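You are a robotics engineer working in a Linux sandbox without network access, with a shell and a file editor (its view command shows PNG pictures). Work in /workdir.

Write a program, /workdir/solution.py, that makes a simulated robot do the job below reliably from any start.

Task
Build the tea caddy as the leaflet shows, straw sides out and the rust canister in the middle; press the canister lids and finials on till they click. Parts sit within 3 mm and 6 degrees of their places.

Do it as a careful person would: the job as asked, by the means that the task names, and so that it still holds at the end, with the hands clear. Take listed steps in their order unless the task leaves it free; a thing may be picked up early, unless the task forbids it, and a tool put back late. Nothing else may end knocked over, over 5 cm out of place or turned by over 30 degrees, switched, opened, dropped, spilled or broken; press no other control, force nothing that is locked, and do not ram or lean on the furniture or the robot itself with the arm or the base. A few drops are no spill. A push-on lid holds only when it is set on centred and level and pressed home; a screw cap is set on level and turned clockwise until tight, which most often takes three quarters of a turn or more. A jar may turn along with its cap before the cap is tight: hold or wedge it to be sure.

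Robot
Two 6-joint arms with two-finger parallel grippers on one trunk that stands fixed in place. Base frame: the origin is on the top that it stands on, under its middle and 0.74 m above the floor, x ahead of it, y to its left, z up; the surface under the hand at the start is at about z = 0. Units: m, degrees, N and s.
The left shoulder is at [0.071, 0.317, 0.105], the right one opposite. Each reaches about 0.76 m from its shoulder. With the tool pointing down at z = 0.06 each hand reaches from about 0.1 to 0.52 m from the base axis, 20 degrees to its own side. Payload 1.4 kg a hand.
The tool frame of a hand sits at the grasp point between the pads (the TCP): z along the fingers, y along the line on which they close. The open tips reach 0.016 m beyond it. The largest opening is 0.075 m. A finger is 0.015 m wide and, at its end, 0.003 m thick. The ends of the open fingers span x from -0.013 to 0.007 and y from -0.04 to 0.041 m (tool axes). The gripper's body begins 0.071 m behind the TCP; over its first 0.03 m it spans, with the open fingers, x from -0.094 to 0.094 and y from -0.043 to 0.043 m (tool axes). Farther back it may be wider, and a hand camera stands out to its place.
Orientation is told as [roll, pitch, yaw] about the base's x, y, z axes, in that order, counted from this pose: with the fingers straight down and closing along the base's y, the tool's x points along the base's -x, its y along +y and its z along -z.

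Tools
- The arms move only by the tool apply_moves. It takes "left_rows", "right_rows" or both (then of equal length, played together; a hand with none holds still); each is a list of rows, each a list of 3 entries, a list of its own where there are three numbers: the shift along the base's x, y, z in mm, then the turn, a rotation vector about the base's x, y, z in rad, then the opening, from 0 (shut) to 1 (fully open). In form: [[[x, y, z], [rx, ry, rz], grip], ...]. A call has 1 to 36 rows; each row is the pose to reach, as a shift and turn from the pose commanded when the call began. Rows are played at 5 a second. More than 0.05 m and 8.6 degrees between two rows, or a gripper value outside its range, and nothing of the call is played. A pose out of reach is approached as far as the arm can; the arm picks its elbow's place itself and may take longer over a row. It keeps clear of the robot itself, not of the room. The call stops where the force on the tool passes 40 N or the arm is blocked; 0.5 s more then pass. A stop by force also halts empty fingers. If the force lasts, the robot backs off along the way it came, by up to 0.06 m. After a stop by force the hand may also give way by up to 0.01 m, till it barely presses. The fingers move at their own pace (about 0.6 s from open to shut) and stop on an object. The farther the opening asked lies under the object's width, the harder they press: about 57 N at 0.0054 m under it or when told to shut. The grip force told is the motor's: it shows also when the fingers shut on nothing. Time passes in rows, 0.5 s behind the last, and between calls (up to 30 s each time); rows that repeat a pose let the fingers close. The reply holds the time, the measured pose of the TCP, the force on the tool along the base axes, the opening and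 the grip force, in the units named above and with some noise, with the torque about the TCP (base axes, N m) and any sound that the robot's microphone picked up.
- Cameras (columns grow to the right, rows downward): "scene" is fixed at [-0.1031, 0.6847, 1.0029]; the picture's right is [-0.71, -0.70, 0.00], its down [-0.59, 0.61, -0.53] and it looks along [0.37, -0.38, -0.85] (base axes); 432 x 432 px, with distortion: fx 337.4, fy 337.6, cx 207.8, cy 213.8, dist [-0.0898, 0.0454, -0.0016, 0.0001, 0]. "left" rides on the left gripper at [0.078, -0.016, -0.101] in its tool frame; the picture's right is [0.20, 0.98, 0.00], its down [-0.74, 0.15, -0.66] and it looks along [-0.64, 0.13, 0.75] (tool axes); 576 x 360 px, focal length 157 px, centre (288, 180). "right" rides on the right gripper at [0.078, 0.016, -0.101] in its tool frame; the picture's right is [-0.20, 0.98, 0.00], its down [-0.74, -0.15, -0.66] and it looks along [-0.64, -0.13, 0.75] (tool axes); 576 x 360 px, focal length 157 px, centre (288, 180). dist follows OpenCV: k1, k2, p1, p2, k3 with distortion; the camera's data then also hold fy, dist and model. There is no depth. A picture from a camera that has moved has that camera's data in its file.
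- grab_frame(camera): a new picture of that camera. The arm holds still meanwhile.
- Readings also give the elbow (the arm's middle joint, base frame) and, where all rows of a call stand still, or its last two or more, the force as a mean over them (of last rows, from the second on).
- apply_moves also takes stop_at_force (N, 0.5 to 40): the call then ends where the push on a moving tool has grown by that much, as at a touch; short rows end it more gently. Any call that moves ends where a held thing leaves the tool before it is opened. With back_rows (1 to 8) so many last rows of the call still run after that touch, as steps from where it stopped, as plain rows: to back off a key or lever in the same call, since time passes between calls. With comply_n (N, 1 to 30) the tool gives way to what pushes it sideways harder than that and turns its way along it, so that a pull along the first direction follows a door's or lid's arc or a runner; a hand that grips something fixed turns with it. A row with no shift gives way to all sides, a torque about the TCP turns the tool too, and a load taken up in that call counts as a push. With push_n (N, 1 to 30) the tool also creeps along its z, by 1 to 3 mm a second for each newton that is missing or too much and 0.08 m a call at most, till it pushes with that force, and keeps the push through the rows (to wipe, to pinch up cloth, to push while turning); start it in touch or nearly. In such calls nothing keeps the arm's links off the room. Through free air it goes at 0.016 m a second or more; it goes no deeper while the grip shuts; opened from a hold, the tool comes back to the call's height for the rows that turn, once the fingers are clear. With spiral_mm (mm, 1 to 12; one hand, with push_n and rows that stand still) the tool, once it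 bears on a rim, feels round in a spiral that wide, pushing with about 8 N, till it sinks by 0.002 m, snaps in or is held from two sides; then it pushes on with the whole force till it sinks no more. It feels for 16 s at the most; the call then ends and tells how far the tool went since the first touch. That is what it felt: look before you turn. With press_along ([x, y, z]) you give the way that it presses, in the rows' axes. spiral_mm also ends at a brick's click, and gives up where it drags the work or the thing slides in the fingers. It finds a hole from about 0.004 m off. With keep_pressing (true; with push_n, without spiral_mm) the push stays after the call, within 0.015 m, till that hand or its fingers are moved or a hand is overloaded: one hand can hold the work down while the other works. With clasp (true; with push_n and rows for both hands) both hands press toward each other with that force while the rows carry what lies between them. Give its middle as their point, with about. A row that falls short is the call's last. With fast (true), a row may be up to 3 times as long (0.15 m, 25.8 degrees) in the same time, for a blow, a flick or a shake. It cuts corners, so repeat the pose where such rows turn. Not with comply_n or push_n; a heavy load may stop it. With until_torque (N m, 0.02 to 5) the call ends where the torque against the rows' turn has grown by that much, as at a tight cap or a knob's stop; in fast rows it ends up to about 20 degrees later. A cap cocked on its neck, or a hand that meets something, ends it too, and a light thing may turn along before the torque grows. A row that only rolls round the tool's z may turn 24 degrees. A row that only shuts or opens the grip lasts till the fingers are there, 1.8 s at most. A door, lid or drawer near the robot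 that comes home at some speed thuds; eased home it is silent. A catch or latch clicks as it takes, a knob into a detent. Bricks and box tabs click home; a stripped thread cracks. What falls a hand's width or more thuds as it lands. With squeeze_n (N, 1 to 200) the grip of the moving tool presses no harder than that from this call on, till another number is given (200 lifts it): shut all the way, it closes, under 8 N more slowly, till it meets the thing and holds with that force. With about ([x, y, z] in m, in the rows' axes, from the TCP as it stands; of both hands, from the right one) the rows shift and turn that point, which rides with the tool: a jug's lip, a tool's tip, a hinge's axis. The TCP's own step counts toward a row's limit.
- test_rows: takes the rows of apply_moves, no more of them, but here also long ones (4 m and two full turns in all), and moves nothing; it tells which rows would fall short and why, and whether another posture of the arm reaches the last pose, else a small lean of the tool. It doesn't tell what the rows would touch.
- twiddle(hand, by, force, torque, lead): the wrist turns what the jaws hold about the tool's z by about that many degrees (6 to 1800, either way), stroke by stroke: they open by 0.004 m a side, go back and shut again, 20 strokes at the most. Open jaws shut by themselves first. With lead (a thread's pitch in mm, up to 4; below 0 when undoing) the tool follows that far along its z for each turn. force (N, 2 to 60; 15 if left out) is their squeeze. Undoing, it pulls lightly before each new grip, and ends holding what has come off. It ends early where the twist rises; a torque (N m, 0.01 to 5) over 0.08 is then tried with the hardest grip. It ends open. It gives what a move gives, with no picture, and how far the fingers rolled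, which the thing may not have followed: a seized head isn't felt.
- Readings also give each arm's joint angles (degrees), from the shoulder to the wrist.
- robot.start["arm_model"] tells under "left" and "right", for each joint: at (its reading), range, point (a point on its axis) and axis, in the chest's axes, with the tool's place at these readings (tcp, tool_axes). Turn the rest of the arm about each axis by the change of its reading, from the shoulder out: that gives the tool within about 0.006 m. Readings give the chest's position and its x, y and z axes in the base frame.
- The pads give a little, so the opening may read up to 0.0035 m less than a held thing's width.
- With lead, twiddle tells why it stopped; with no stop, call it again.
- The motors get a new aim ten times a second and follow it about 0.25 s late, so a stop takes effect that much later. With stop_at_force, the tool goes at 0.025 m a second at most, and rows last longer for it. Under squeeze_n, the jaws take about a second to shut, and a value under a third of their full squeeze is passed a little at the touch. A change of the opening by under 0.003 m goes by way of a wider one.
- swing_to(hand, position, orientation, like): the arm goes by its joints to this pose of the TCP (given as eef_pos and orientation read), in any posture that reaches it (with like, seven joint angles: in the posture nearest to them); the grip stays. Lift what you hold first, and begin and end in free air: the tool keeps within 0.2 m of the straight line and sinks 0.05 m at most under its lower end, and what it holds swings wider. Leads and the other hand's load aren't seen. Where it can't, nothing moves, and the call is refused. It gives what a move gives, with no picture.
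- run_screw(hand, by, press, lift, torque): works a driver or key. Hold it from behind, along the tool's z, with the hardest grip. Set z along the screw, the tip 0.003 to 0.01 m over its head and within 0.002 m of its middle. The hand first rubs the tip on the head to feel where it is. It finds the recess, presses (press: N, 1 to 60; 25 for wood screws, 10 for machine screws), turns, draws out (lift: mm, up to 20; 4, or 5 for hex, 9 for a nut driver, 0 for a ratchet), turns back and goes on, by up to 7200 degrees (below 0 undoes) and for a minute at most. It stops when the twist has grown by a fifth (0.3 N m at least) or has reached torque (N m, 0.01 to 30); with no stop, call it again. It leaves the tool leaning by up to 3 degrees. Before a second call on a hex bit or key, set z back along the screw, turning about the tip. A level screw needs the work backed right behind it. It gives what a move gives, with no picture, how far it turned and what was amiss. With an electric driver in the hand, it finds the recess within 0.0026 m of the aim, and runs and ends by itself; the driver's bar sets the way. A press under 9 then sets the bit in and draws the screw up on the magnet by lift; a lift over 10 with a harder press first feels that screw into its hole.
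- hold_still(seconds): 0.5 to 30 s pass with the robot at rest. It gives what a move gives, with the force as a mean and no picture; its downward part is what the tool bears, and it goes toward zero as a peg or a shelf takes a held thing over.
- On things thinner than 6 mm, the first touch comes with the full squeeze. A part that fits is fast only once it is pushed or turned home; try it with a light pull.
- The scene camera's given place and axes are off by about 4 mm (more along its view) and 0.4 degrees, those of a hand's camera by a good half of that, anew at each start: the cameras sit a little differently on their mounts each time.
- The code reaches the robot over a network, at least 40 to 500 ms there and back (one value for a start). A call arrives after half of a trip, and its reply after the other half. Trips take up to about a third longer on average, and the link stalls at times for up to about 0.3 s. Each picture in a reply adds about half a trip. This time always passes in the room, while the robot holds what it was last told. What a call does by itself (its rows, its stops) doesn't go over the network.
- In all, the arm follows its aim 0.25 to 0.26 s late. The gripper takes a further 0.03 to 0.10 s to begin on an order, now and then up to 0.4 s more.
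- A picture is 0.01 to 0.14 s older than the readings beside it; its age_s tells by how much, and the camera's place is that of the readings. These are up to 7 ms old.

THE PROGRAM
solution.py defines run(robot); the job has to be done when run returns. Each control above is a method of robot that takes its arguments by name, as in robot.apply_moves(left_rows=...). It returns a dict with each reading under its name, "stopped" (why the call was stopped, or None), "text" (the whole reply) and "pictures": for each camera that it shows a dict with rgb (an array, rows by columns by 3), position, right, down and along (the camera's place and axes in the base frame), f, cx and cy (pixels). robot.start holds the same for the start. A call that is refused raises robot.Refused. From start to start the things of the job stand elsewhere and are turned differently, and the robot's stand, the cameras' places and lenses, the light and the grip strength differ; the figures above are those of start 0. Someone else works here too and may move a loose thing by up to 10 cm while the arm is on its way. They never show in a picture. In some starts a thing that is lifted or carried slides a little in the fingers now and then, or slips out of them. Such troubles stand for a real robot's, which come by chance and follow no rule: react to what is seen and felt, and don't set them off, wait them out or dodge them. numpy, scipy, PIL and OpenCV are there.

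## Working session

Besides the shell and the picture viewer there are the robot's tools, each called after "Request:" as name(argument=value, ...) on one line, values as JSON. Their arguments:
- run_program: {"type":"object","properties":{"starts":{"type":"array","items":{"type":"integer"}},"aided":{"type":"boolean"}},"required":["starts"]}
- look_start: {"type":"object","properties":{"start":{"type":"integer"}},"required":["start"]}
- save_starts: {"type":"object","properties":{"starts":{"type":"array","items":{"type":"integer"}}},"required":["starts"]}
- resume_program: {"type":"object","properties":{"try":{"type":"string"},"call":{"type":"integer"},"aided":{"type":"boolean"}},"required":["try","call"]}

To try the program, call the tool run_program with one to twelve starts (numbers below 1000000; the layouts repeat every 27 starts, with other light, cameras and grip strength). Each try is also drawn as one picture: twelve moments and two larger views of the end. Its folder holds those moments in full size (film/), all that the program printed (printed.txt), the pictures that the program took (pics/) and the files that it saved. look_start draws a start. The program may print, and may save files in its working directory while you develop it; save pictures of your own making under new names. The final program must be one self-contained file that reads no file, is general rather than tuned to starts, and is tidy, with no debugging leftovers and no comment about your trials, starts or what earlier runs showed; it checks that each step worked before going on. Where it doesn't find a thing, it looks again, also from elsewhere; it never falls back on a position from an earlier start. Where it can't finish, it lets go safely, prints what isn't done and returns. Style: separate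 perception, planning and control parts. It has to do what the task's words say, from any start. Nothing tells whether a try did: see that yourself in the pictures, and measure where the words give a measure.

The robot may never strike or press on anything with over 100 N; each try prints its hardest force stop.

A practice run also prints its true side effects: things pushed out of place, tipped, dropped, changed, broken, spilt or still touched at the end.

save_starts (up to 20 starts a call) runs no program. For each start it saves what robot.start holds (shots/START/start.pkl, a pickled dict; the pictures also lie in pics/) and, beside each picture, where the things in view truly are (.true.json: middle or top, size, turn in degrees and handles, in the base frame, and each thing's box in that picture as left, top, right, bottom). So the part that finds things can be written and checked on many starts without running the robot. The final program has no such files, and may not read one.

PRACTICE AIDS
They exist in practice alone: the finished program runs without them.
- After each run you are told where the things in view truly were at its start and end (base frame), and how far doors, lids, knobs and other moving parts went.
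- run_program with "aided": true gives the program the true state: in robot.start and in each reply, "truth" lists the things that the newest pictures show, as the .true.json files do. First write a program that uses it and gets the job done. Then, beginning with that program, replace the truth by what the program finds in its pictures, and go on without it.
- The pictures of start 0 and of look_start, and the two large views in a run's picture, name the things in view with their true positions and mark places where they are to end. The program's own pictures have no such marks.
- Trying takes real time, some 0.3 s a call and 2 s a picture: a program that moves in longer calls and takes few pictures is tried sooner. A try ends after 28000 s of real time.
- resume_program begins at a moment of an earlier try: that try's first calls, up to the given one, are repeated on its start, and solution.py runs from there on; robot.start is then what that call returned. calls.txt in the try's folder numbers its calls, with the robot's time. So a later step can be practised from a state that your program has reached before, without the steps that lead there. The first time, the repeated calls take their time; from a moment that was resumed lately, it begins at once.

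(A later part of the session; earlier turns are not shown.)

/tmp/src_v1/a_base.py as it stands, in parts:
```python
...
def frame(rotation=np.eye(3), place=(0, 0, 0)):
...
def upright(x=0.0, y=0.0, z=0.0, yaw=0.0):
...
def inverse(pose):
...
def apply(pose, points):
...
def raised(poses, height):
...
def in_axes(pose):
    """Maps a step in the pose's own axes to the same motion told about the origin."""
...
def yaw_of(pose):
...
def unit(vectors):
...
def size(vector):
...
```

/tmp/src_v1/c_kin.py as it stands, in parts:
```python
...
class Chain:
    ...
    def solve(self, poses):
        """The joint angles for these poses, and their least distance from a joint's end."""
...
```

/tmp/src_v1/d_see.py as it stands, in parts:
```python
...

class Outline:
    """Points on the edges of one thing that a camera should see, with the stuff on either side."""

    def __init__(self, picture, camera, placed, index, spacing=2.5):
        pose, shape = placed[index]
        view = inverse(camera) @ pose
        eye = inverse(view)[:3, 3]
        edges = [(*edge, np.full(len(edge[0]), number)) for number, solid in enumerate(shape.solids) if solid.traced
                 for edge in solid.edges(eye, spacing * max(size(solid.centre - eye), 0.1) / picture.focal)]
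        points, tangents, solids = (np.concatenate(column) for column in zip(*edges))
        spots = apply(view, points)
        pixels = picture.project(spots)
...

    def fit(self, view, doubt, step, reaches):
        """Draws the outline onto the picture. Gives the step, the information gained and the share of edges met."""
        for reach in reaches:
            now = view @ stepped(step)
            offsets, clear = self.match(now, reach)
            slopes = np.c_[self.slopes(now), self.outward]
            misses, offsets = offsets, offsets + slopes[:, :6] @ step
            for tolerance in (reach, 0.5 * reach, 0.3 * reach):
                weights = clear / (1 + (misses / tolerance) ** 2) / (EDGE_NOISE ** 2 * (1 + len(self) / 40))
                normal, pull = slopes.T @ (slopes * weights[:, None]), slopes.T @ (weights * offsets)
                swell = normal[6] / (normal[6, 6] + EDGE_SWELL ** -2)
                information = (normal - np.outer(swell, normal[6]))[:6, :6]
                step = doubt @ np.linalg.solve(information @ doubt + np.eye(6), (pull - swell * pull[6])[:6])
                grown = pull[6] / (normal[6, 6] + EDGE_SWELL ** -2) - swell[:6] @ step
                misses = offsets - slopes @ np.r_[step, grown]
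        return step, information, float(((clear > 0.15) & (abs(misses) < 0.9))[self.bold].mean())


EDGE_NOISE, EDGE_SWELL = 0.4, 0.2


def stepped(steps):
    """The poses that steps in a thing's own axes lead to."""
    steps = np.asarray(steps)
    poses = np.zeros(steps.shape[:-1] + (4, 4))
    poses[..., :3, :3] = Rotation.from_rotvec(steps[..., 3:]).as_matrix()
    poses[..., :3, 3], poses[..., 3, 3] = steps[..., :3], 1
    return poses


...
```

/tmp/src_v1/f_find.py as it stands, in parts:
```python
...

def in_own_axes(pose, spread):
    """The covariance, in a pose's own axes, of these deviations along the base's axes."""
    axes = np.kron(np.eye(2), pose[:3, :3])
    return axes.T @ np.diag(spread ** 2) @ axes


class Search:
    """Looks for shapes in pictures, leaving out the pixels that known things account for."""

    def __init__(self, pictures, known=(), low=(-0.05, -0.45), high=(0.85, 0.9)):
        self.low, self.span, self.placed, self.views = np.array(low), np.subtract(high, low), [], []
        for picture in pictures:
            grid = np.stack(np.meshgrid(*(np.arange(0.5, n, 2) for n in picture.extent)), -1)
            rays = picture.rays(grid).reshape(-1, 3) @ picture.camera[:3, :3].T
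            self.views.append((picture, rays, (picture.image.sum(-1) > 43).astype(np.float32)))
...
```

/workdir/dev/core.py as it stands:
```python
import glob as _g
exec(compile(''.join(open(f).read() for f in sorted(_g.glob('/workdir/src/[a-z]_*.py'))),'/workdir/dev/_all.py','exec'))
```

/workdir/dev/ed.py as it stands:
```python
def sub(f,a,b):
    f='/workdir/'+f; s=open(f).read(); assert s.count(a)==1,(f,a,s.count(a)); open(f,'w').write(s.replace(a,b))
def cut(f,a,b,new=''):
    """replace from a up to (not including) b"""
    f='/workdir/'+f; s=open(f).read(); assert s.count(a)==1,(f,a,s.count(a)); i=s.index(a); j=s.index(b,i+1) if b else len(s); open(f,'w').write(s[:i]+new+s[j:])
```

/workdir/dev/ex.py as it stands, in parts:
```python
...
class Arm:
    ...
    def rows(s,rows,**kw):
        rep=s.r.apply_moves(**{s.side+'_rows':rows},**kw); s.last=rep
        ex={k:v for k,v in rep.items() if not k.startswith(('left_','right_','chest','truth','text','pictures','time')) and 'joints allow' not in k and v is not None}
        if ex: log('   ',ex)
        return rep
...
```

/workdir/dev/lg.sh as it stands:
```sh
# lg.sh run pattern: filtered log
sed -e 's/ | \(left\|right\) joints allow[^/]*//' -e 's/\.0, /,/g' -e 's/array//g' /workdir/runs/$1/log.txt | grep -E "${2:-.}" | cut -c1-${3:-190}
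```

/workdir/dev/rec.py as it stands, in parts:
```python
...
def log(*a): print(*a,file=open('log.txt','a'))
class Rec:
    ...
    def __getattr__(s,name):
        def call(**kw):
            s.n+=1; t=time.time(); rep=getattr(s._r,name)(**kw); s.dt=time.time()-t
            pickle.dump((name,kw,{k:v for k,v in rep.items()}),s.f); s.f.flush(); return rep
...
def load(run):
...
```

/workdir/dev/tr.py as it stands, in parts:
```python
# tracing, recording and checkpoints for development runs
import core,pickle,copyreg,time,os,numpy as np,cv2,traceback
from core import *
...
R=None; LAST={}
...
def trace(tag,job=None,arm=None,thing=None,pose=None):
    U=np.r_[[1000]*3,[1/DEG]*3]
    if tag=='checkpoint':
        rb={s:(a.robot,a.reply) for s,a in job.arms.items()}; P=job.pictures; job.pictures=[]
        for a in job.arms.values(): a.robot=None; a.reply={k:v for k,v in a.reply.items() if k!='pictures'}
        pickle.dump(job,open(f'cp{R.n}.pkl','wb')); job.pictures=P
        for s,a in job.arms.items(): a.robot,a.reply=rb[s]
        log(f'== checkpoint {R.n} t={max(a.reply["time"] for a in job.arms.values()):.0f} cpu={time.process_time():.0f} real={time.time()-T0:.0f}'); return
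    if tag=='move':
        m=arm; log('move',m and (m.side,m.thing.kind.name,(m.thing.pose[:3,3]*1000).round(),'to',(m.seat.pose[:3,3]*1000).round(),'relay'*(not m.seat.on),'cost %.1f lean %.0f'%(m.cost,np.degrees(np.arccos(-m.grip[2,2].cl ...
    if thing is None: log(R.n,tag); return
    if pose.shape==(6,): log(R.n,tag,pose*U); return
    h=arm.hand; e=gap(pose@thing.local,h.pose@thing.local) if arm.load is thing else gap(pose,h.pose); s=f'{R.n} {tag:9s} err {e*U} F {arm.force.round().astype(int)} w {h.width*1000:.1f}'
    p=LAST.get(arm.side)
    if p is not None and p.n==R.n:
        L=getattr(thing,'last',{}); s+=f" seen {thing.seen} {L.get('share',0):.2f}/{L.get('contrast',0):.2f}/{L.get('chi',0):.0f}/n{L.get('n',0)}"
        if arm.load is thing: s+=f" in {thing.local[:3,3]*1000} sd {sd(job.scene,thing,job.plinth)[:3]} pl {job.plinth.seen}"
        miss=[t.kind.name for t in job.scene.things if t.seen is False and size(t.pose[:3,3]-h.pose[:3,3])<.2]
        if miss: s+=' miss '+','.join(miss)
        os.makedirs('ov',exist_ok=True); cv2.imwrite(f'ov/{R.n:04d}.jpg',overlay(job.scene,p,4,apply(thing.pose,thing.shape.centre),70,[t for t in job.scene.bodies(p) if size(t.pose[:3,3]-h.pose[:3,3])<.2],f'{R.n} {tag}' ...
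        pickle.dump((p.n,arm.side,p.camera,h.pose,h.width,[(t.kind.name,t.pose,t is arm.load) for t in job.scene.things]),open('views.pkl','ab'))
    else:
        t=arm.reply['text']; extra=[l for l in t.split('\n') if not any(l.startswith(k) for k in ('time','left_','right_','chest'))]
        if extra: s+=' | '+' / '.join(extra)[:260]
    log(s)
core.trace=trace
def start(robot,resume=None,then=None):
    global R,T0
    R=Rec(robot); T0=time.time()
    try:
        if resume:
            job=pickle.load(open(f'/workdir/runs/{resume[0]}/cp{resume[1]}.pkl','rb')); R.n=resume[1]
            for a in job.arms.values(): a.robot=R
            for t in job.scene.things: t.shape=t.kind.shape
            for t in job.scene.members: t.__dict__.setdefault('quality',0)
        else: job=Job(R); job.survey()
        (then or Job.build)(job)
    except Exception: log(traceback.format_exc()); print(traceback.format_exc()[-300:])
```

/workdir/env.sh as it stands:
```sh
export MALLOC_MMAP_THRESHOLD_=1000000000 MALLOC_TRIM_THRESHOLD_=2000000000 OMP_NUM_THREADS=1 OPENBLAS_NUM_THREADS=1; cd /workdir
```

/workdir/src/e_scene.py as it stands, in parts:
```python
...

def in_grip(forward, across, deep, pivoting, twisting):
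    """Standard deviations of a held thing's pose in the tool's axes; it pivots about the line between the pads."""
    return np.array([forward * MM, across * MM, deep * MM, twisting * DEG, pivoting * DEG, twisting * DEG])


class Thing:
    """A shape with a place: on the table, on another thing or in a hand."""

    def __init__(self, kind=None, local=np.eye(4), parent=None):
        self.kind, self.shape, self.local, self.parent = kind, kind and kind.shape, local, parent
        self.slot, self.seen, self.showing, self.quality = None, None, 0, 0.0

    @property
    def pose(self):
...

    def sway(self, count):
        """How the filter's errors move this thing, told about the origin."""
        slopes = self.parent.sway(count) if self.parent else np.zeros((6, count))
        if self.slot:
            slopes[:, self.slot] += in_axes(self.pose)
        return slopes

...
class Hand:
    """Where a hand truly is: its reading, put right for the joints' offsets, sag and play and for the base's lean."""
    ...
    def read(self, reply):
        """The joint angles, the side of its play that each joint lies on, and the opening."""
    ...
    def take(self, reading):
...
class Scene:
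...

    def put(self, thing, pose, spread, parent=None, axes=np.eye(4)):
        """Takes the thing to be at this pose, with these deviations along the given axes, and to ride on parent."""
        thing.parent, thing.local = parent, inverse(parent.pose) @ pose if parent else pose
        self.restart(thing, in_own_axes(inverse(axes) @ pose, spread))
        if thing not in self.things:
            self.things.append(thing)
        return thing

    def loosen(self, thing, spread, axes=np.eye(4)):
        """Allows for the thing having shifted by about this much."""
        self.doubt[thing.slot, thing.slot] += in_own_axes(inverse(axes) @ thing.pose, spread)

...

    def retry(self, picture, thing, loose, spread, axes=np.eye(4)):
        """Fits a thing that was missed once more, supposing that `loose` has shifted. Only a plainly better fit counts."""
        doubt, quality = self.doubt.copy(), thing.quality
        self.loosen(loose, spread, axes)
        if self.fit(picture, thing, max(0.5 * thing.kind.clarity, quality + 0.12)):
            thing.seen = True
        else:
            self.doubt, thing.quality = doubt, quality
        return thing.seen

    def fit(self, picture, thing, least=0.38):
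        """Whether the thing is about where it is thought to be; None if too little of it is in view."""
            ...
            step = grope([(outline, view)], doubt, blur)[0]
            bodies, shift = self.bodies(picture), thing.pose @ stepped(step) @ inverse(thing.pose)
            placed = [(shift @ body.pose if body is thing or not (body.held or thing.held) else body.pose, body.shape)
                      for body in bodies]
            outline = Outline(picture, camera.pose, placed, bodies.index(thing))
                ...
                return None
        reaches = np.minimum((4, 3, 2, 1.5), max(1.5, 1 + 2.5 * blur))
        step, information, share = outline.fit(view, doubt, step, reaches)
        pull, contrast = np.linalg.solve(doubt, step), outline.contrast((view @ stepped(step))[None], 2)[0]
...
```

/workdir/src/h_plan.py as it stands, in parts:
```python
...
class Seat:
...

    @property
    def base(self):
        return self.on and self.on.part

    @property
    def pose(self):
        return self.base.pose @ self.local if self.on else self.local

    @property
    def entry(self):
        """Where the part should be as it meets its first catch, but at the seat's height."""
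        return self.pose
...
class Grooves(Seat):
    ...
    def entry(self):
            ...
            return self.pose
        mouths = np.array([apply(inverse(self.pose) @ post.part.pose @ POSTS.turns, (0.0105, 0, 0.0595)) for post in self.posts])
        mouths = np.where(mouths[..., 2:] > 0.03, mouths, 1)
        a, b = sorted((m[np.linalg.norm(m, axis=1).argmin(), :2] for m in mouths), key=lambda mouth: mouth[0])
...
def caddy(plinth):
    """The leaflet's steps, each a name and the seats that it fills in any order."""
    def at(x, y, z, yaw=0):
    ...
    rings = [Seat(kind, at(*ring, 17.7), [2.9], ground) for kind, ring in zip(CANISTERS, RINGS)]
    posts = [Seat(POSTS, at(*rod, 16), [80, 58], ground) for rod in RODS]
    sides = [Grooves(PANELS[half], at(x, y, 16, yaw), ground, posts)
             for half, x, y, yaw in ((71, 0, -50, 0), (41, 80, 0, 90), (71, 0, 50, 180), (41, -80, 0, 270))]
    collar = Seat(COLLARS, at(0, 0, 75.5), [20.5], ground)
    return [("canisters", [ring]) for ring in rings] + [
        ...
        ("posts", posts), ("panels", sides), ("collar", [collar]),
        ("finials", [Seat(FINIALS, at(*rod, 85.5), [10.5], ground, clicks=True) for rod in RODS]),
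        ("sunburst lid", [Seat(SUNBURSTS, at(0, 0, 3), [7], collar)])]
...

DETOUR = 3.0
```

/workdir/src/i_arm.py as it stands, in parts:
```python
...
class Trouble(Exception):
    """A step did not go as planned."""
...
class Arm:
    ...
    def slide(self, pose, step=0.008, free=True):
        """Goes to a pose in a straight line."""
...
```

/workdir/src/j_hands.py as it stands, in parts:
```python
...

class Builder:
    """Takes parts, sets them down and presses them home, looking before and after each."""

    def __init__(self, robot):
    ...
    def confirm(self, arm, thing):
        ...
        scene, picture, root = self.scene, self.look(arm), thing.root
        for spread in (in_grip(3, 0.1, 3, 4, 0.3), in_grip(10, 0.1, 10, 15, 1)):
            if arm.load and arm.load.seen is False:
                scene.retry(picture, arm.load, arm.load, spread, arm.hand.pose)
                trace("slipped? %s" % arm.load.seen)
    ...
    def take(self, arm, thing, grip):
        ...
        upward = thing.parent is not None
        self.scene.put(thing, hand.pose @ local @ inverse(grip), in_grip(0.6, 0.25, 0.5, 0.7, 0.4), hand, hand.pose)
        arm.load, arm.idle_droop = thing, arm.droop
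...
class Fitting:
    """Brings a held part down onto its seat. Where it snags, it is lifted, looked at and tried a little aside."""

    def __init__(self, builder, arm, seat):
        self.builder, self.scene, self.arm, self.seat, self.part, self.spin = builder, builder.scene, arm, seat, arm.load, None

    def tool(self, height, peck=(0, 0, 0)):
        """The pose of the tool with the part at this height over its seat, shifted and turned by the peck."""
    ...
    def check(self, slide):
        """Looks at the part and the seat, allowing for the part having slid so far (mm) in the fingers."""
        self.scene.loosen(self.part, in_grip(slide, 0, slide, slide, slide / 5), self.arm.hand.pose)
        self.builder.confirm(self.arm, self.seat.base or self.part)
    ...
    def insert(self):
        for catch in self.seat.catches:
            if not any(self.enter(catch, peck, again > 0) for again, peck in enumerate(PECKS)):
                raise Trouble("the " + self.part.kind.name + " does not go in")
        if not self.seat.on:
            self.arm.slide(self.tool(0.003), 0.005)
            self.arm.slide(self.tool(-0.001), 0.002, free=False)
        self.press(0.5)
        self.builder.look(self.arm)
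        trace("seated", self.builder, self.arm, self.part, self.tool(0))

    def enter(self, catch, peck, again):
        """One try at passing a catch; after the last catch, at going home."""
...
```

View /workdir/v/a.png

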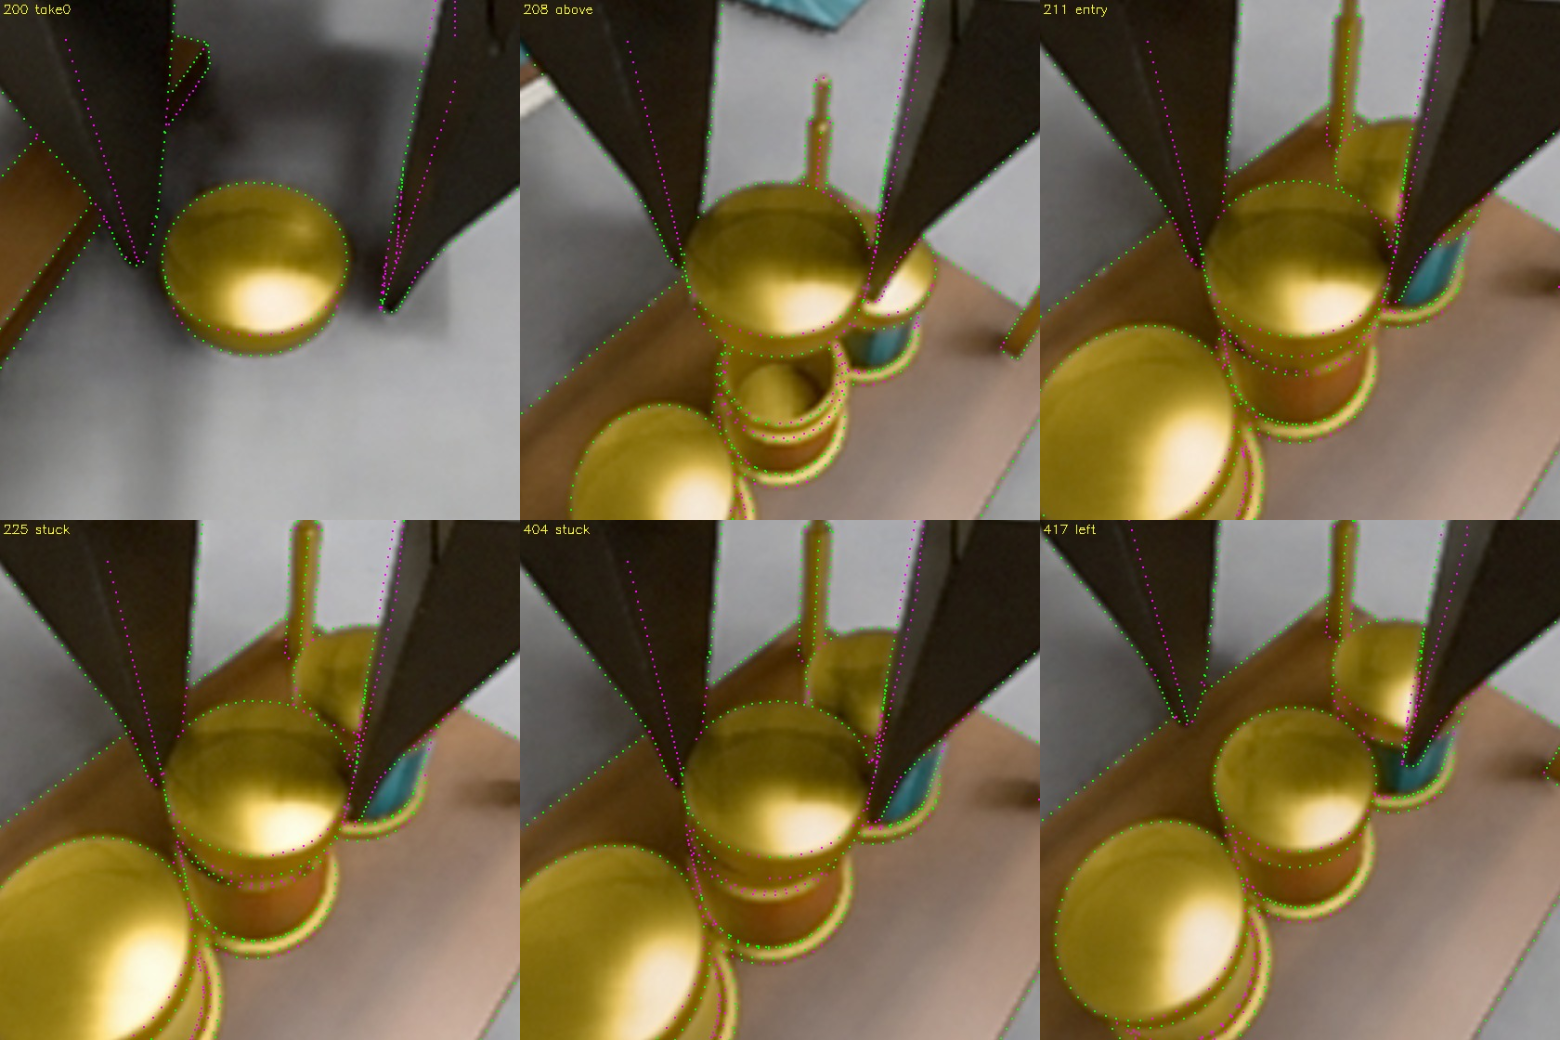

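```bash
cd /workdir; . ./env.sh; grep -n "in_own_axes\|in_grip\|EDGE_SWELL\|PECKS" src/*.py | cut -c1-210; python - <<'E'
import sys; sys.path.insert(0,'dev')
from ed import *
cut('src/f_find.py','def in_own_axes','class Search','')
sub('src/d_see.py','def stepped(steps):','''def covariance(pose, spread, axes=None):
    """The covariance, in a pose's own axes, of these deviations along other axes (else the base's, at the pose)."""
    slopes = np.linalg.solve(in_axes(pose), in_axes(upright(*pose[:3, 3]) if axes is None else axes))
    return slopes @ np.diag(spread ** 2) @ slopes.T


def stepped(steps):''')
sub('src/f_find.py','in_own_axes(pose, spread)','covariance(pose, spread)')
sub('src/e_scene.py','parent=None, axes=np.eye(4)):','parent=None, axes=None):')
sub('src/e_scene.py','in_own_axes(inverse(axes) @ pose, spread)','covariance(pose, spread, axes)')
sub('src/e_scene.py','def loosen(self, thing, spread, axes=np.eye(4)):','def loosen(self, thing, spread, axes=None):')
sub('src/e_scene.py','in_own_axes(inverse(axes) @ thing.pose, spread)','covariance(thing.pose, spread, axes)')
sub('src/e_scene.py','loose, spread, axes=np.eye(4)):','loose, spread, axes=None):')
cut('src/e_scene.py','def in_grip','class Thing','''def in_grip(forward, across, downward, pivoting, twisting):
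    """Standard deviations of a held thing's pose in its hand's `hanging` axes; it pivots about the line between the pads."""
    return np.array([forward * MM, across * MM, downward * MM, twisting * DEG, pivoting * DEG, twisting * DEG])


''')
sub('src/e_scene.py','''    def sway(self, count):
        slopes = np.zeros((6, count))
        slopes[:, self.slot] = self.slopes
''','''    @property
    def hanging(self):
        """Axes between the pads, with y along their line and z as near to downward as may be."""
        across = self.pose[:3, 1]
        forward = unit(np.cross(across, (0, 0, -1)))
        return frame(np.transpose([forward, across, np.cross(forward, across)]), apply(self.pose, (0, 0, 0.006)))

    def sway(self, count):
        slopes = np.zeros((6, count))
        slopes[:, self.slot] = self.slopes
''')
sub('src/e_scene.py','outline.fit(view, doubt, step, reaches)','outline.fit(view, doubt, step, reaches, 1.0 if thing.held else 0.2)')
sub('src/d_see.py','''    def fit(self, view, doubt, step, reaches):
        """Draws the outline onto the picture. Gives the step, the information gained and the share of edges met."""''','''    def fit(self, view, doubt, step, reaches, glare):
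        """Draws the outline onto the picture, where the thing may look larger or smaller by `glare` pixels all round.

        Gives the step, the information gained and the share of edges met.
        """''')
s=open('src/d_see.py').read().replace('EDGE_SWELL ** -2','glare ** -2').replace('EDGE_NOISE, EDGE_SWELL = 0.4, 0.2\n\n\n','').replace('''class Outline:
    """Points on the edges of one thing that a camera should see, with the stuff on either side."""
''','''class Outline:
    """Points on the edges of one thing that a camera should see, with the stuff on either side."""
    NOISE = 0.4
''').replace('EDGE_NOISE','self.NOISE'); open('src/d_see.py','w').write(s)
sub('src/j_hands.py','''(in_grip(3, 0.1, 3, 4, 0.3), in_grip(10, 0.1, 10, 15, 1))''','''(in_grip(1, 0.1, 4, 4, 0.3), in_grip(6, 0.1, 10, 15, 1))''')
sub('src/j_hands.py','spread, arm.hand.pose)','spread, arm.hand.hanging)')
sub('src/j_hands.py','in_grip(0.6, 0.25, 0.5, 0.7, 0.4), hand, hand.pose)','in_grip(0.5, 0.2, 0.4, 0.7, 0.4), hand, hand.hanging)')
sub('src/j_hands.py','in_grip(slide, 0, slide, slide, slide / 5), self.arm.hand.pose)','in_grip(slide / 5, 0, slide, slide, slide / 5), self.arm.hand.hanging)')
cut('src/j_hands.py','PECKS = ','\n\nclass Builder')
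sub('src/h_plan.py','''        mouths = np.array([apply(inverse(self.pose) @ post.part.pose @ POSTS.turns, (0.0105, 0, 0.0595)) for post in self.posts])
''','''        mouths = np.array([inverse(self.pose) @ post.part.pose @ POSTS.turns @ (0.0105, 0, 0.0595, 1) for post in self.posts])[..., :3]
''')
sub('src/h_plan.py','at(*rod, 16), [80, 58]','at(*rod, 17.7), [78.3, 56.3]')
sub('src/h_plan.py','at(x, y, 16, yaw)','at(x, y, 17.7, yaw)')
sub('src/h_plan.py','at(0, 0, 75.5), [20.5]','at(0, 0, 77.2), [18.8]')
sub('src/h_plan.py','at(*rod, 85.5), [10.5]','at(*rod, 87.2), [8.8]')
sub('src/h_plan.py','''DETOUR = 3.0
''','''DETOUR = 3.0


class Pecks:
    """Chooses where to aim a part (x, y and turn, in its seat's axes), given where it did not go in."""

    def __init__(self, feet):
        draws, reach = np.random.default_rng(0), np.linalg.norm(feet, axis=1).max()
        self.errors = draws.normal(size=(900, 3)) * draws.choice([0.6, 1.0, 1.8], (900, 1)) * (MM, MM, 0.5 * DEG * (reach > 0))
        self.errors[0], self.odds, self.feet = 0, np.ones(900), feet

    def apart(self, aims):
        """How far the worst of the part's feet is from its place, for each aim and each error that there may be."""
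        shifts = np.reshape(aims, (-1, 1, 1, 3)) - self.errors[:, None]
        return np.linalg.norm(shifts[..., :2] + shifts[..., 2:] * self.feet[:, 1::-1] * (-1, 1), axis=-1).max(-1)

    def failed(self, landing):
        self.odds *= 1 - 0.9 * np.exp(-(self.apart(landing)[0] / (1.0 * MM)) ** 3)

    def best(self):
        if self.odds.min() == 1:
            return self.errors[0]
        return self.errors[(np.exp(-(self.apart(self.errors[:300]) / (1.1 * MM)) ** 2) @ self.odds).argmax()]
''')
cut('src/j_hands.py','''        for catch in self.seat.catches:
''','''        if not self.seat.on:
            self.arm.slide(self.tool(0.003), 0.005)''','''        for catch in self.seat.catches:
            pecks = Pecks(self.part.kind.feet)
            for count in itertools.count():
                if self.enter(catch, pecks.best(), count > 0):
                    break
                if count == self.TRIES:
                    raise Trouble("the " + self.part.kind.name + " does not go in")
                miss = inverse(self.goal(catch)) @ self.part.pose @ inverse(self.spin)
                pecks.failed((*miss[:2, 3], yaw_of(miss)))
''')
cut('src/j_hands.py','''    def tool(self, height, peck=(0, 0, 0)):''','''    @property
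    def height''','''    def goal(self, height):
        return self.seat.entry if height > 0.03 else self.seat.pose

    def tool(self, height, peck=(0, 0, 0)):
        """The pose of the tool with the part at this height over its seat, shifted and turned by the peck."""
        return raised(self.goal(height) @ upright(*peck[:2], 0, peck[2]) @ self.spin, height) @ inverse(self.part.local)

''')
sub('src/j_hands.py','''tried a little aside."""
''','''tried a little aside."""
    TRIES = 20
''')
E
python - <<'E'
import sys; sys.path.insert(0,'dev')
from dv import *
for feet in (CAPS.feet,COLLARS.feet,PANELS[71].feet):
    p=Pecks(feet); t=time.time()
    o=[]
    for i in range(20):
        b=p.best(); o.append(tuple((b*(1e3,1e3,1/DEG)).round(1).tolist())); p.failed(b)
    print(o,time.time()-t)
E
cat > solution.py <<'E'
import sys; sys.path.insert(0,'/workdir/dev'); import tr
def run(robot): tr.start(robot)
E
ls runs/014_start0/cp*
```

```text
src/d_see.py:143:                swell = normal[6] / (normal[6, 6] + EDGE_SWELL ** -2)
src/d_see.py:146:                grown = pull[6] / (normal[6, 6] + EDGE_SWELL ** -2) - swell[:6] @ step
src/d_see.py:151:EDGE_NOISE, EDGE_SWELL = 0.4, 0.2
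src/e_scene.py:12:def in_grip(forward, across, deep, pivoting, twisting):
src/e_scene.py:148:        self.restart(thing, in_own_axes(inverse(axes) @ pose, spread))
src/e_scene.py:155:        self.doubt[thing.slot, thing.slot] += in_own_axes(inverse(axes) @ thing.pose, spread)
src/f_find.py:7:def in_own_axes(pose, spread):
src/f_find.py:87:        doubt = in_own_axes(pose, spread)
src/j_hands.py:8:PECKS = [(0, 0, 0)] * 2 + [(radius * MM * np.cos(a), radius * MM * np.sin(a), twist * DEG) for radius, twist, a in
src/j_hands.py:29:        for spread in (in_grip(3, 0.1, 3, 4, 0.3), in_grip(10, 0.1, 10, 15, 1)):
src/j_hands.py:84:        self.scene.put(thing, hand.pose @ local @ inverse(grip), in_grip(0.6, 0.25, 0.5, 0.7, 0.4), hand, hand.pose)
src/j_hands.py:133:        self.scene.loosen(self.part, in_grip(slide, 0, slide, slide, slide / 5), self.arm.hand.pose)
src/j_hands.py:155:            if not any(self.enter(catch, peck, again > 0) for again, peck in enumerate(PECKS)):
[(0.0, 0.0, 0.0), (-0.4, 0.1, 0.0), (0.7, 0.2, 0.0), (-0.7, -0.8, -0.0), (-0.4, 1.3, -0.0), (0.6, -1.2, -0.0), (-1.4, 0.3, -0.0), (1.4, 1.0, -0.0), (-0.3, -2.0, 0.0), (-0.5, 2.1, -0.0), (1.7, -0.7, -0.0), (-1.8, -1.4, 0.0), (-2.4, 1.2, 0.0), (0.7, 1.9, -0.0), (2.2, 0.5, -0.0), (1.9, -1.7, 0.0), (-1.6, 2.1, -0.0), (-2.3, -2.1, -0.0), (-3.2, -0.6, 0.0), (3.6, -0.7, -0.0)] 0.7113499641418457
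[(0.0, 0.0, 0.0), (-0.2, 0.1, 0.0), (-0.1, 0.3, -0.1), (-0.0, -0.3, 0.2), (-0.1, -0.3, -0.4), (0.1, 0.5, 0.3), (0.1, 0.8, -0.3), (-1.0, -0.5, 0.3), (1.0, -0.1, 0.2), (-1.0, 0.6, -0.1), (-0.1, -0.7, -0.3), (-0.6, 0.9, 0.4), (0.7, 0.3, -0.6), (0.2, -0.7, 0.6), (-0.4, 1.3, -0.5), (-0.6, -1.6, 0.4), (0.5, 0.5, 0.7), (-1.4, -0.2, -0.0), (1.5, 0.7, -0.4), (0.6, -1.2, -0.1)] 2.2319982051849365
[(0.0, 0.0, 0.0), (-0.0, 0.3, -0.0), (-0.1, -0.4, -0.1), (-0.2, 0.6, -0.1), (-0.4, -0.6, 0.1), (0.3, 0.5, 0.3), (-0.4, 0.6, -0.3), (1.0, -0.7, 0.1), (-1.0, -0.5, 0.3), (0.5, 1.1, -0.2), (0.1, -0.7, -0.6), (-0.9, 0.8, 0.3), (-0.6, -1.6, 0.4), (1.5, 0.7, -0.4), (-1.4, 0.1, -0.4), (0.7, 0.2, 0.9), (-0.5, 2.1, -0.3), (0.3, -1.4, -0.3), (-1.7, -1.0, 0.1), (1.3, -0.3, 0.4)] 1.2671611309051514
runs/014_start0/cp117.pkl
runs/014_start0/cp139.pkl
runs/014_start0/cp162.pkl
runs/014_start0/cp185.pkl
runs/014_start0/cp208.pkl
runs/014_start0/cp242.pkl
runs/014_start0/cp26.pkl
runs/014_start0/cp267.pkl
runs/014_start0/cp301.pkl
runs/014_start0/cp328.pkl
runs/014_start0/cp345.pkl
runs/014_start0/cp371.pkl
runs/014_start0/cp403.pkl
runs/014_start0/cp50.pkl
runs/014_start0/cp74.pkl
```

```bash
cd /workdir; . ./env.sh; python - <<'E'
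import sys; sys.path.insert(0,'dev')
from ed import *
cut('dev/tr.py',"        if resume:\n","        else: job=Job(R)",'''        if robot.start['time']>1:
            t=robot.start['time']; ns=sorted(glob.glob('/workdir/runs/*/cp*.key'),reverse=True); f=min(ns,key=lambda f:round(size(np.loadtxt(f)-key(robot.start)),1))
            log('resuming',f); job=pickle.load(open(f[:-3]+'pkl','rb')); R.n=int(f.split('/cp')[1][:-4]); refresh(job)
            for a in job.arms.values(): a.robot=R
''')
sub('dev/tr.py','def start(robot,resume=None,then=None):','''def key(r): return np.r_[r['time']*.1,np.array(r['left_eef_pos'])*100,np.array(r['right_eef_pos'])*100]
def refresh(job):
    for t in job.scene.things: t.shape=t.kind.shape
    new=caddy(job.plinth)
    for (_,A),(_,B) in zip(job.steps,new):
        for a,b in zip(A,B):
            b.part,b.done=a.part,a.done
            if a.done: a.part.local[2,3]+=b.local[2,3]-a.local[2,3]
    job.steps=new; fresh=Job.__new__(Job)
    for k,v in getattr(core,'DEFAULTS',{}).items(): job.__dict__.setdefault(k,v)
def start(robot,then=None):''')
sub('dev/tr.py',"        pickle.dump(job,open(f'cp{R.n}.pkl','wb')); job.pictures=P","        pickle.dump(job,open(f'cp{R.n}.pkl','wb')); job.pictures=P; np.savetxt(f'cp{R.n}.key',key(R.last))")
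sub('dev/tr.py',"import core,pickle,","import glob,core,pickle,")
sub('dev/rec.py',"s.dt=time.time()-t","s.last=rep")
sub('dev/rec.py',"s.n=0;","s.n=0; s.last=s.start;")
E
python - <<'E'
import sys; sys.path.insert(0,'dev')
from dv import *
import tr,glob
from rec import load
for run in ('014_start0','014_start3'):
    C=load(run)
    for f in glob.glob(f'runs/{run}/cp*.pkl'):
        n=int(f.split('/cp')[1][:-4]); np.savetxt(f[:-3]+'key',tr.key(C[n][2]))
E
```

```text
Traceback (most recent call last):
  File "<stdin>", line 8, in <module>
  File "/workdir/dev/tr.py", line 42, in key
    def key(r): return np.r_[r['time']*.1,np.array(r['left_eef_pos'])*100,np.array(r['right_eef_pos'])*100]
                             ~^^^^^^^^
KeyError: 'time'
```

Request:
resume_program(try="014_start0", call=403)

```text
start 0: the program ran to its end; ended at 706 s after 0 calls; force stops 0; side effects: none; picture: runs/015_start0/film.png
truly, at the start (base frame, m): caddy plinth middle [0.337, 0.208, 0.048], turned -24.0 degrees; teal tea canister middle [0.248, 0.655, 0.021], turned 79.0 degrees; rust tea canister middle [0.473, 0.558, 0.021], turned -1.0 degrees; golden tea canister middle [0.466, 0.636, 0.021], turned -29.0 degrees; grooved post middle [0.167, 0.587, 0.03], turned 61.0 degrees; grooved post middle [0.352, 0.724, 0.03], turned -54.0 degrees; grooved post middle [0.627, 0.568, 0.03], turned -30.0 degrees; grooved post middle [0.278, 0.373, 0.03], turned 7.0 degrees; short straw panel middle [0.199, 0.467, 0.035], turned -78.0 degrees; short straw panel middle [0.238, 0.476, 0.035], turned -78.0 degrees; long straw panel middle [0.277, 0.484, 0.035], turned -78.0 degrees; long straw panel middle [0.316, 0.492, 0.035], turned -78.0 degrees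; caddy collar middle [0.302, -0.051, 0.005], turned -91.0 degrees; sunburst lid middle [0.45, -0.014, 0.016], turned -88.0 degrees; canister lid middle [0.328, -0.205, 0.006], turned 166.0 degrees; canister lid middle [0.57, -0.1, 0.006], turned -73.0 degrees
truly, at the end (base frame, m): caddy plinth middle [0.337, 0.208, 0.048], turned -24.0 degrees; teal tea canister middle [0.38, 0.189, 0.039], turned 39.0 degrees; rust tea canister middle [0.337, 0.208, 0.039], turned -56.0 degrees; golden tea canister middle [0.295, 0.227, 0.039], turned 21.0 degrees; grooved post middle [0.243, 0.195, 0.048], turned -23.0 degrees; grooved post middle [0.389, 0.129, 0.048], turned -114.0 degrees; grooved post middle [0.43, 0.22, 0.048], turned -114.0 degrees; grooved post middle [0.284, 0.286, 0.048], turned -24.0 degrees; short straw panel middle [0.199, 0.467, 0.035], turned -78.0 degrees; short straw panel middle [0.238, 0.476, 0.035], turned -78.0 degrees; long straw panel middle [0.277, 0.484, 0.035], turned -78.0 degrees; long straw panel middle [0.316, 0.492, 0.035], turned -78.0 degrees; caddy collar middle [0.302, -0.051, 0.005], turned -91.0 degrees; sunburst lid middle [0.45, -0.014, 0.016], turned -88.0 degrees; canister lid middle [0.295, 0.227, 0.061], turned -158.0 degrees; canister lid middle [0.338, 0.207, 0.062], turned 37.0 degrees
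/*/cp*.key'),reverse=True); f=min(ns,key=lambda f:round(size(np.loadtxt(f)-key(robot.start)),1))
                                                                                           ~~~^^^^^^^^^^^^^^^^^^^^^^^^^^^^^^^^^^^^^^^^^^^^^^^^^^^^^^^^^^^^^^^
ValueError: min() iterable argument is empty
```

```bash
cd /workdir; . ./env.sh; python - <<'E'
import sys; sys.path.insert(0,'dev')
from ed import *
sub('dev/tr.py',"def key(r): return np.r_[r['time']*.1,","def key(r): return np.r_[r.get('time',0)*0,np.array(r['left_joint angles']),np.array(r['right_joint angles']),")
sub('dev/tr.py',"        if robot.start['time']>1:\n            t=robot.start['time']; ","        if robot.start.get('time',9)>1:\n            ")
sub('dev/tr.py','''t={max(a.reply["time"] for a in job.arms.values()):.0f}''','''t={max(a.reply.get("time",0) for a in job.arms.values()):.0f}''')
E
python - <<'E'
import sys; sys.path.insert(0,'dev')
from dv import *
import tr,glob
from rec import load
for run in ('014_start0','014_start3'):
    C=load(run); print(C[0][2].keys(),C[403][0],C[403][2].keys(),C[402][2].keys())
    break
E
```

```text
dict_keys(['stopped', 'text', 'time', 'left_eef_pos', 'left_orientation', 'left_force', 'left_moment', 'left_gripper_width', 'left_finger_force', 'left_joint angles', 'left_elbow', 'right_eef_pos', 'right_orientation', 'right_force', 'right_moment', 'right_gripper_width', 'right_finger_force', 'right_joint angles', 'right_elbow', 'chest position', 'chest axes', 'pictures', 'arm_model']) grab_frame dict_keys(['stopped', 'text', 'taken', 'pictures']) dict_keys(['stopped', 'text', 'time', 'left_eef_pos', 'left_orientation', 'left_force', 'left_moment', 'left_gripper_width', 'left_finger_force', 'left_joint angles', 'left_elbow', 'right_eef_pos', 'right_orientation', 'right_force',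 'right_moment', 'right_gripper_width', 'right_finger_force', 'right_joint angles', 'right_elbow', "left joints allow a turn about the tool's z of", 'chest position', 'chest axes', 'pictures'])
```

```bash
cd /workdir; . ./env.sh; python - <<'E'
import sys; sys.path.insert(0,'dev')
from ed import *
cut('dev/tr.py',"def key(r):","def refresh","""def key(r): return 1000*(np.r_[[*r['pictures'].values()][0]['position'],[*r['pictures'].values()][0]['along']] if 'taken' in r else np.r_[r['left_eef_pos'],r['right_eef_pos']])
""")
E
python - <<'E'
import sys; sys.path.insert(0,'dev')
from dv import *
import tr,glob
from rec import load
for run in ('014_start0','014_start3'):
    C=load(run)
    for f in glob.glob(f'runs/{run}/cp*.pkl'):
        n=int(f.split('/cp')[1][:-4]); np.savetxt(f[:-3]+'key',tr.key(C[n][2]))
    H={s:Hand(C[0][2],s) for s in ('left','right')}; D=[]
    for i,(nm,kw,r) in enumerate(C):
        if nm=='grab_frame' and C[i-1][0]=='apply_moves':
            s=kw['camera']; h=H[s]; h.take(h.read(C[i-1][2])); sh=r['pictures'][s]
            lens=frame(np.transpose([sh['right'],sh['down'],sh['along']]),sh['position'])
            D.append(gap(h.told,lens@inverse(h.camera.local))*np.r_[[1e3]*3,[1/DEG]*3])
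    D=np.array(D); print(D.mean(0),D.std(0),abs(D).max(0)); print(C[403][2]['text'],C[403][2].get('taken'))
    print([k for k in C[402][2]['pictures']])
E
```

```text
[ 0.4 -0.2 -0.1 -0.0 -0.0 -0.0] [0.6 0.6 0.3 0.0 0.1 0.1] [1.9 1.9 1.8 0.1 0.2 0.2]
taken 
[]
[ 0.4 -0.2  0.1 -0.0 -0.0 -0.0] [0.4 0.4 0.3 0.1 0.1 0.1] [1.1 1.9 1.5 0.2 0.2 0.3]
time: 600.8
left_eef_pos: [0.3393, 0.2269, 0.0777]
left_orientation: [-0.7, 0.1, -60.9]
left_force: [4.8, -1.3, 5.3]
left_moment: [0.07, 0.08, -0.03]
left_gripper_width: 0.0413
left_finger_force: 57.7
left_joint angles: [20.1, 12.0, 0.0, 102.1, 66.4, 89.6, -40.7]
left_elbow: [0.1299, 0.2749, 0.3628]
right_eef_pos: [0.134, -0.5054, 0.264]
right_orientation: [-0.2, -35.7, -70.2]
right_force: [1.0, 0.3, -0.3]
right_moment: [0.0, 0.0, 0.0]
right_gripper_width: 0.0484
right_finger_force: 0.2
right_joint angles: [-69.9, -25.7, 0.0, 95.2, 74.8, 90.4, 0.2]
right_elbow: [0.0284, -0.2107, 0.3444]
left joints allow a turn about the tool's z of: [70.0, -170.0]
chest position: [0.0002, -0.0, 0.1048]
chest axes: [[1.0, 0.0, 0.0], [0.0, 1.0, 0.0], [0.0, 0.0, 1.0]] None
[]
```

Request:
resume_program(try="014_start0", call=403)

```text
start 0: the program ran to its end; ended at 1175 s after 278 calls; force stops 0; side effects: none; picture: runs/016_start0/film.png
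truly, at the start (base frame, m): caddy plinth middle [0.337, 0.208, 0.048], turned -24.0 degrees; teal tea canister middle [0.248, 0.655, 0.021], turned 79.0 degrees; rust tea canister middle [0.473, 0.558, 0.021], turned -1.0 degrees; golden tea canister middle [0.466, 0.636, 0.021], turned -29.0 degrees; grooved post middle [0.167, 0.587, 0.03], turned 61.0 degrees; grooved post middle [0.352, 0.724, 0.03], turned -54.0 degrees; grooved post middle [0.627, 0.568, 0.03], turned -30.0 degrees; grooved post middle [0.278, 0.373, 0.03], turned 7.0 degrees; short straw panel middle [0.199, 0.467, 0.035], turned -78.0 degrees; short straw panel middle [0.238, 0.476, 0.035], turned -78.0 degrees; long straw panel middle [0.277, 0.484, 0.035], turned -78.0 degrees; long straw panel middle [0.316, 0.492, 0.035], turned -78.0 degrees; caddy collar middle [0.302, -0.051, 0.005], turned -91.0 degrees; sunburst lid middle [0.45, -0.014, 0.016], turned -88.0 degrees; canister lid middle [0.328, -0.205, 0.006], turned 166.0 degrees; canister lid middle [0.57, -0.1, 0.006], turned -73.0 degrees
truly, at the end (base frame, m): caddy plinth middle [0.337, 0.208, 0.048], turned -24.0 degrees; grooved post middle [0.431, 0.221, 0.048], turned -116.0 degrees; caddy collar middle [0.337, 0.208, 0.083], turned -24.0 degrees; sunburst lid middle [0.338, 0.208, 0.097], turned 155.0 degrees; brass finial middle [0.244, 0.195, 0.1], turned -139.0 degrees; brass finial middle [0.389, 0.129, 0.1], turned -36.0 degrees; brass finial middle [0.431, 0.22, 0.1], turned 152.0 degrees; panel rack middle [0.257, 0.48, 0.009], turned -78.0 degrees; thick pale wedge middle [0.295, -0.577, 0.009], turned 178.0 degrees; thin dark wedge middle [0.295, -0.647, 0.005], turned 2.0 degrees; thin dark wedge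 middle [0.295, -0.717, 0.005], turned -180.0 degrees; thick pale wedge middle [0.295, -0.785, 0.009], turned -2.0 degrees; thin dark wedge middle [0.46, -0.572, 0.005], turned 0.0 degrees; thick pale wedge middle [0.46, -0.645, 0.009], turned 178.0 degrees
```

```bash
cd /workdir; . ./env.sh; bash dev/lg.sh 016_start0 "move|TROUBLE|off seat|found|shifted|slipped|stuck|snap|skip|halted|looking|Error" 150
```

```text
move ('left', 'long panel', ([268,489,  5.0]), 'to', ([350,259, 18.0]), '', 'cost 0.2 lean 5')
416 slipped? False
416 slipped? False
419 slipped? False
419 slipped? False
427 off seat [-1.1 -0.7 -0.3 -0.2  0.1  0.2]
move ('left', 'long panel', ([307,497,  5.0]), 'to', ([308,168, 18.0]), '', 'cost 0.7 lean 5')
452 off seat [-0.6  0.1 -0.7 -0.0 -0.8  0.1]
move ('left', 'short panel', ([190,472,  5.0]), 'to', ([402,180, 18.0]), '', 'cost 2.2 lean 5')
465 slipped? False
465 slipped? False
468 slipped? False
468 slipped? False
478 off seat [ 0.6 -0.3 -0.1  0.2 -0.3  0.5]
move ('left', 'short panel', ([229,480,  6.0]), 'to', ([256,246, 18.0]), '', 'cost 2.6 lean 0')
498 stuck     err [-2.1 -1.5 -1.5 -0.1 -0.0 -0.1] F [0 0 0] w 4.1 seen True 0.87/0.60/0/n110 in [ 0.2 -0.2 57.4] sd [0.2 0.5 0.6] pl True miss golden 
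510 off seat [ 0.4 -0.5 -0.4  0.2 -0.1  0.5]
move ('left', 'collar', ([294,-46, -1.0]), 'to', ([329,213, 78.0]), '', 'cost 0.0 lean 0')
535 off seat [-0.1  0.2 -0.4  0.1  0.1  0.1]
move ('left', 'finial', ([490,408,  0.0]), 'to', ([381,135, 88.0]), '', 'cost 2.3 lean 5')
554 down -2   err [-0.8  0.4  0.4 -0.0  0.4 -0.1] F [ 3 -1  3] w 13.4/ heard: snap
559 off seat [ 1.1 -0.0  0.5  0.3 -0.6 -0.1]
move ('left', 'finial', ([418,405, -0.0]), 'to', ([277,292, 88.0]), '', 'cost 2.1 lean 0')
580 press 8   err [ 0.2 -0.0 -0.4  0.0  0.1 -0.1] F [-1  0  7] w 13.4/ heard: snap
585 off seat [ 0.5  0.4  0.4  0.2 -0.5  0.1]
move ('left', 'finial', ([361,430,  0.0]), 'to', ([236,201, 88.0]), '', 'cost 2.1 lean 0')
604 down -2   err [-0.3 -0.2  0.3 -0.0 -0.1 -0.0] F [ 1 -1  4] w 13.8/ heard: snap
609 off seat [ 0.6  0.1  0.5 -0.1 -0.6 -0.1]
move ('right', 'finial', ([ 429,-163,  -0.0]), 'to', ([140,  0,  0.0]), 'relay', 'cost 5.0 lean 0')
631 off seat [-0.8 -2.0 -0.1 -0.5  0.3 -0.0]
move ('left', 'finial', ([139, -2, -0.0]), 'to', ([423,226, 88.0]), '', 'cost 2.0 lean 5')
650 down -2   err [-0.8  0.0  0.9 -0.1 -0.3  0.1] F [10 -1  3] w 13.2/ heard: snap
655 off seat [ 1.0  0.4  0.6  0.1 -0.0  0.0]
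move ('left', 'sunburst lid', ([442, -8,  0.0]), 'to', ([330,213, 80.0]), '', 'cost 1.3 lean 10')
680 off seat [ 0.4 -0.7  0.7 -0.3  0.1 -0.2]
```

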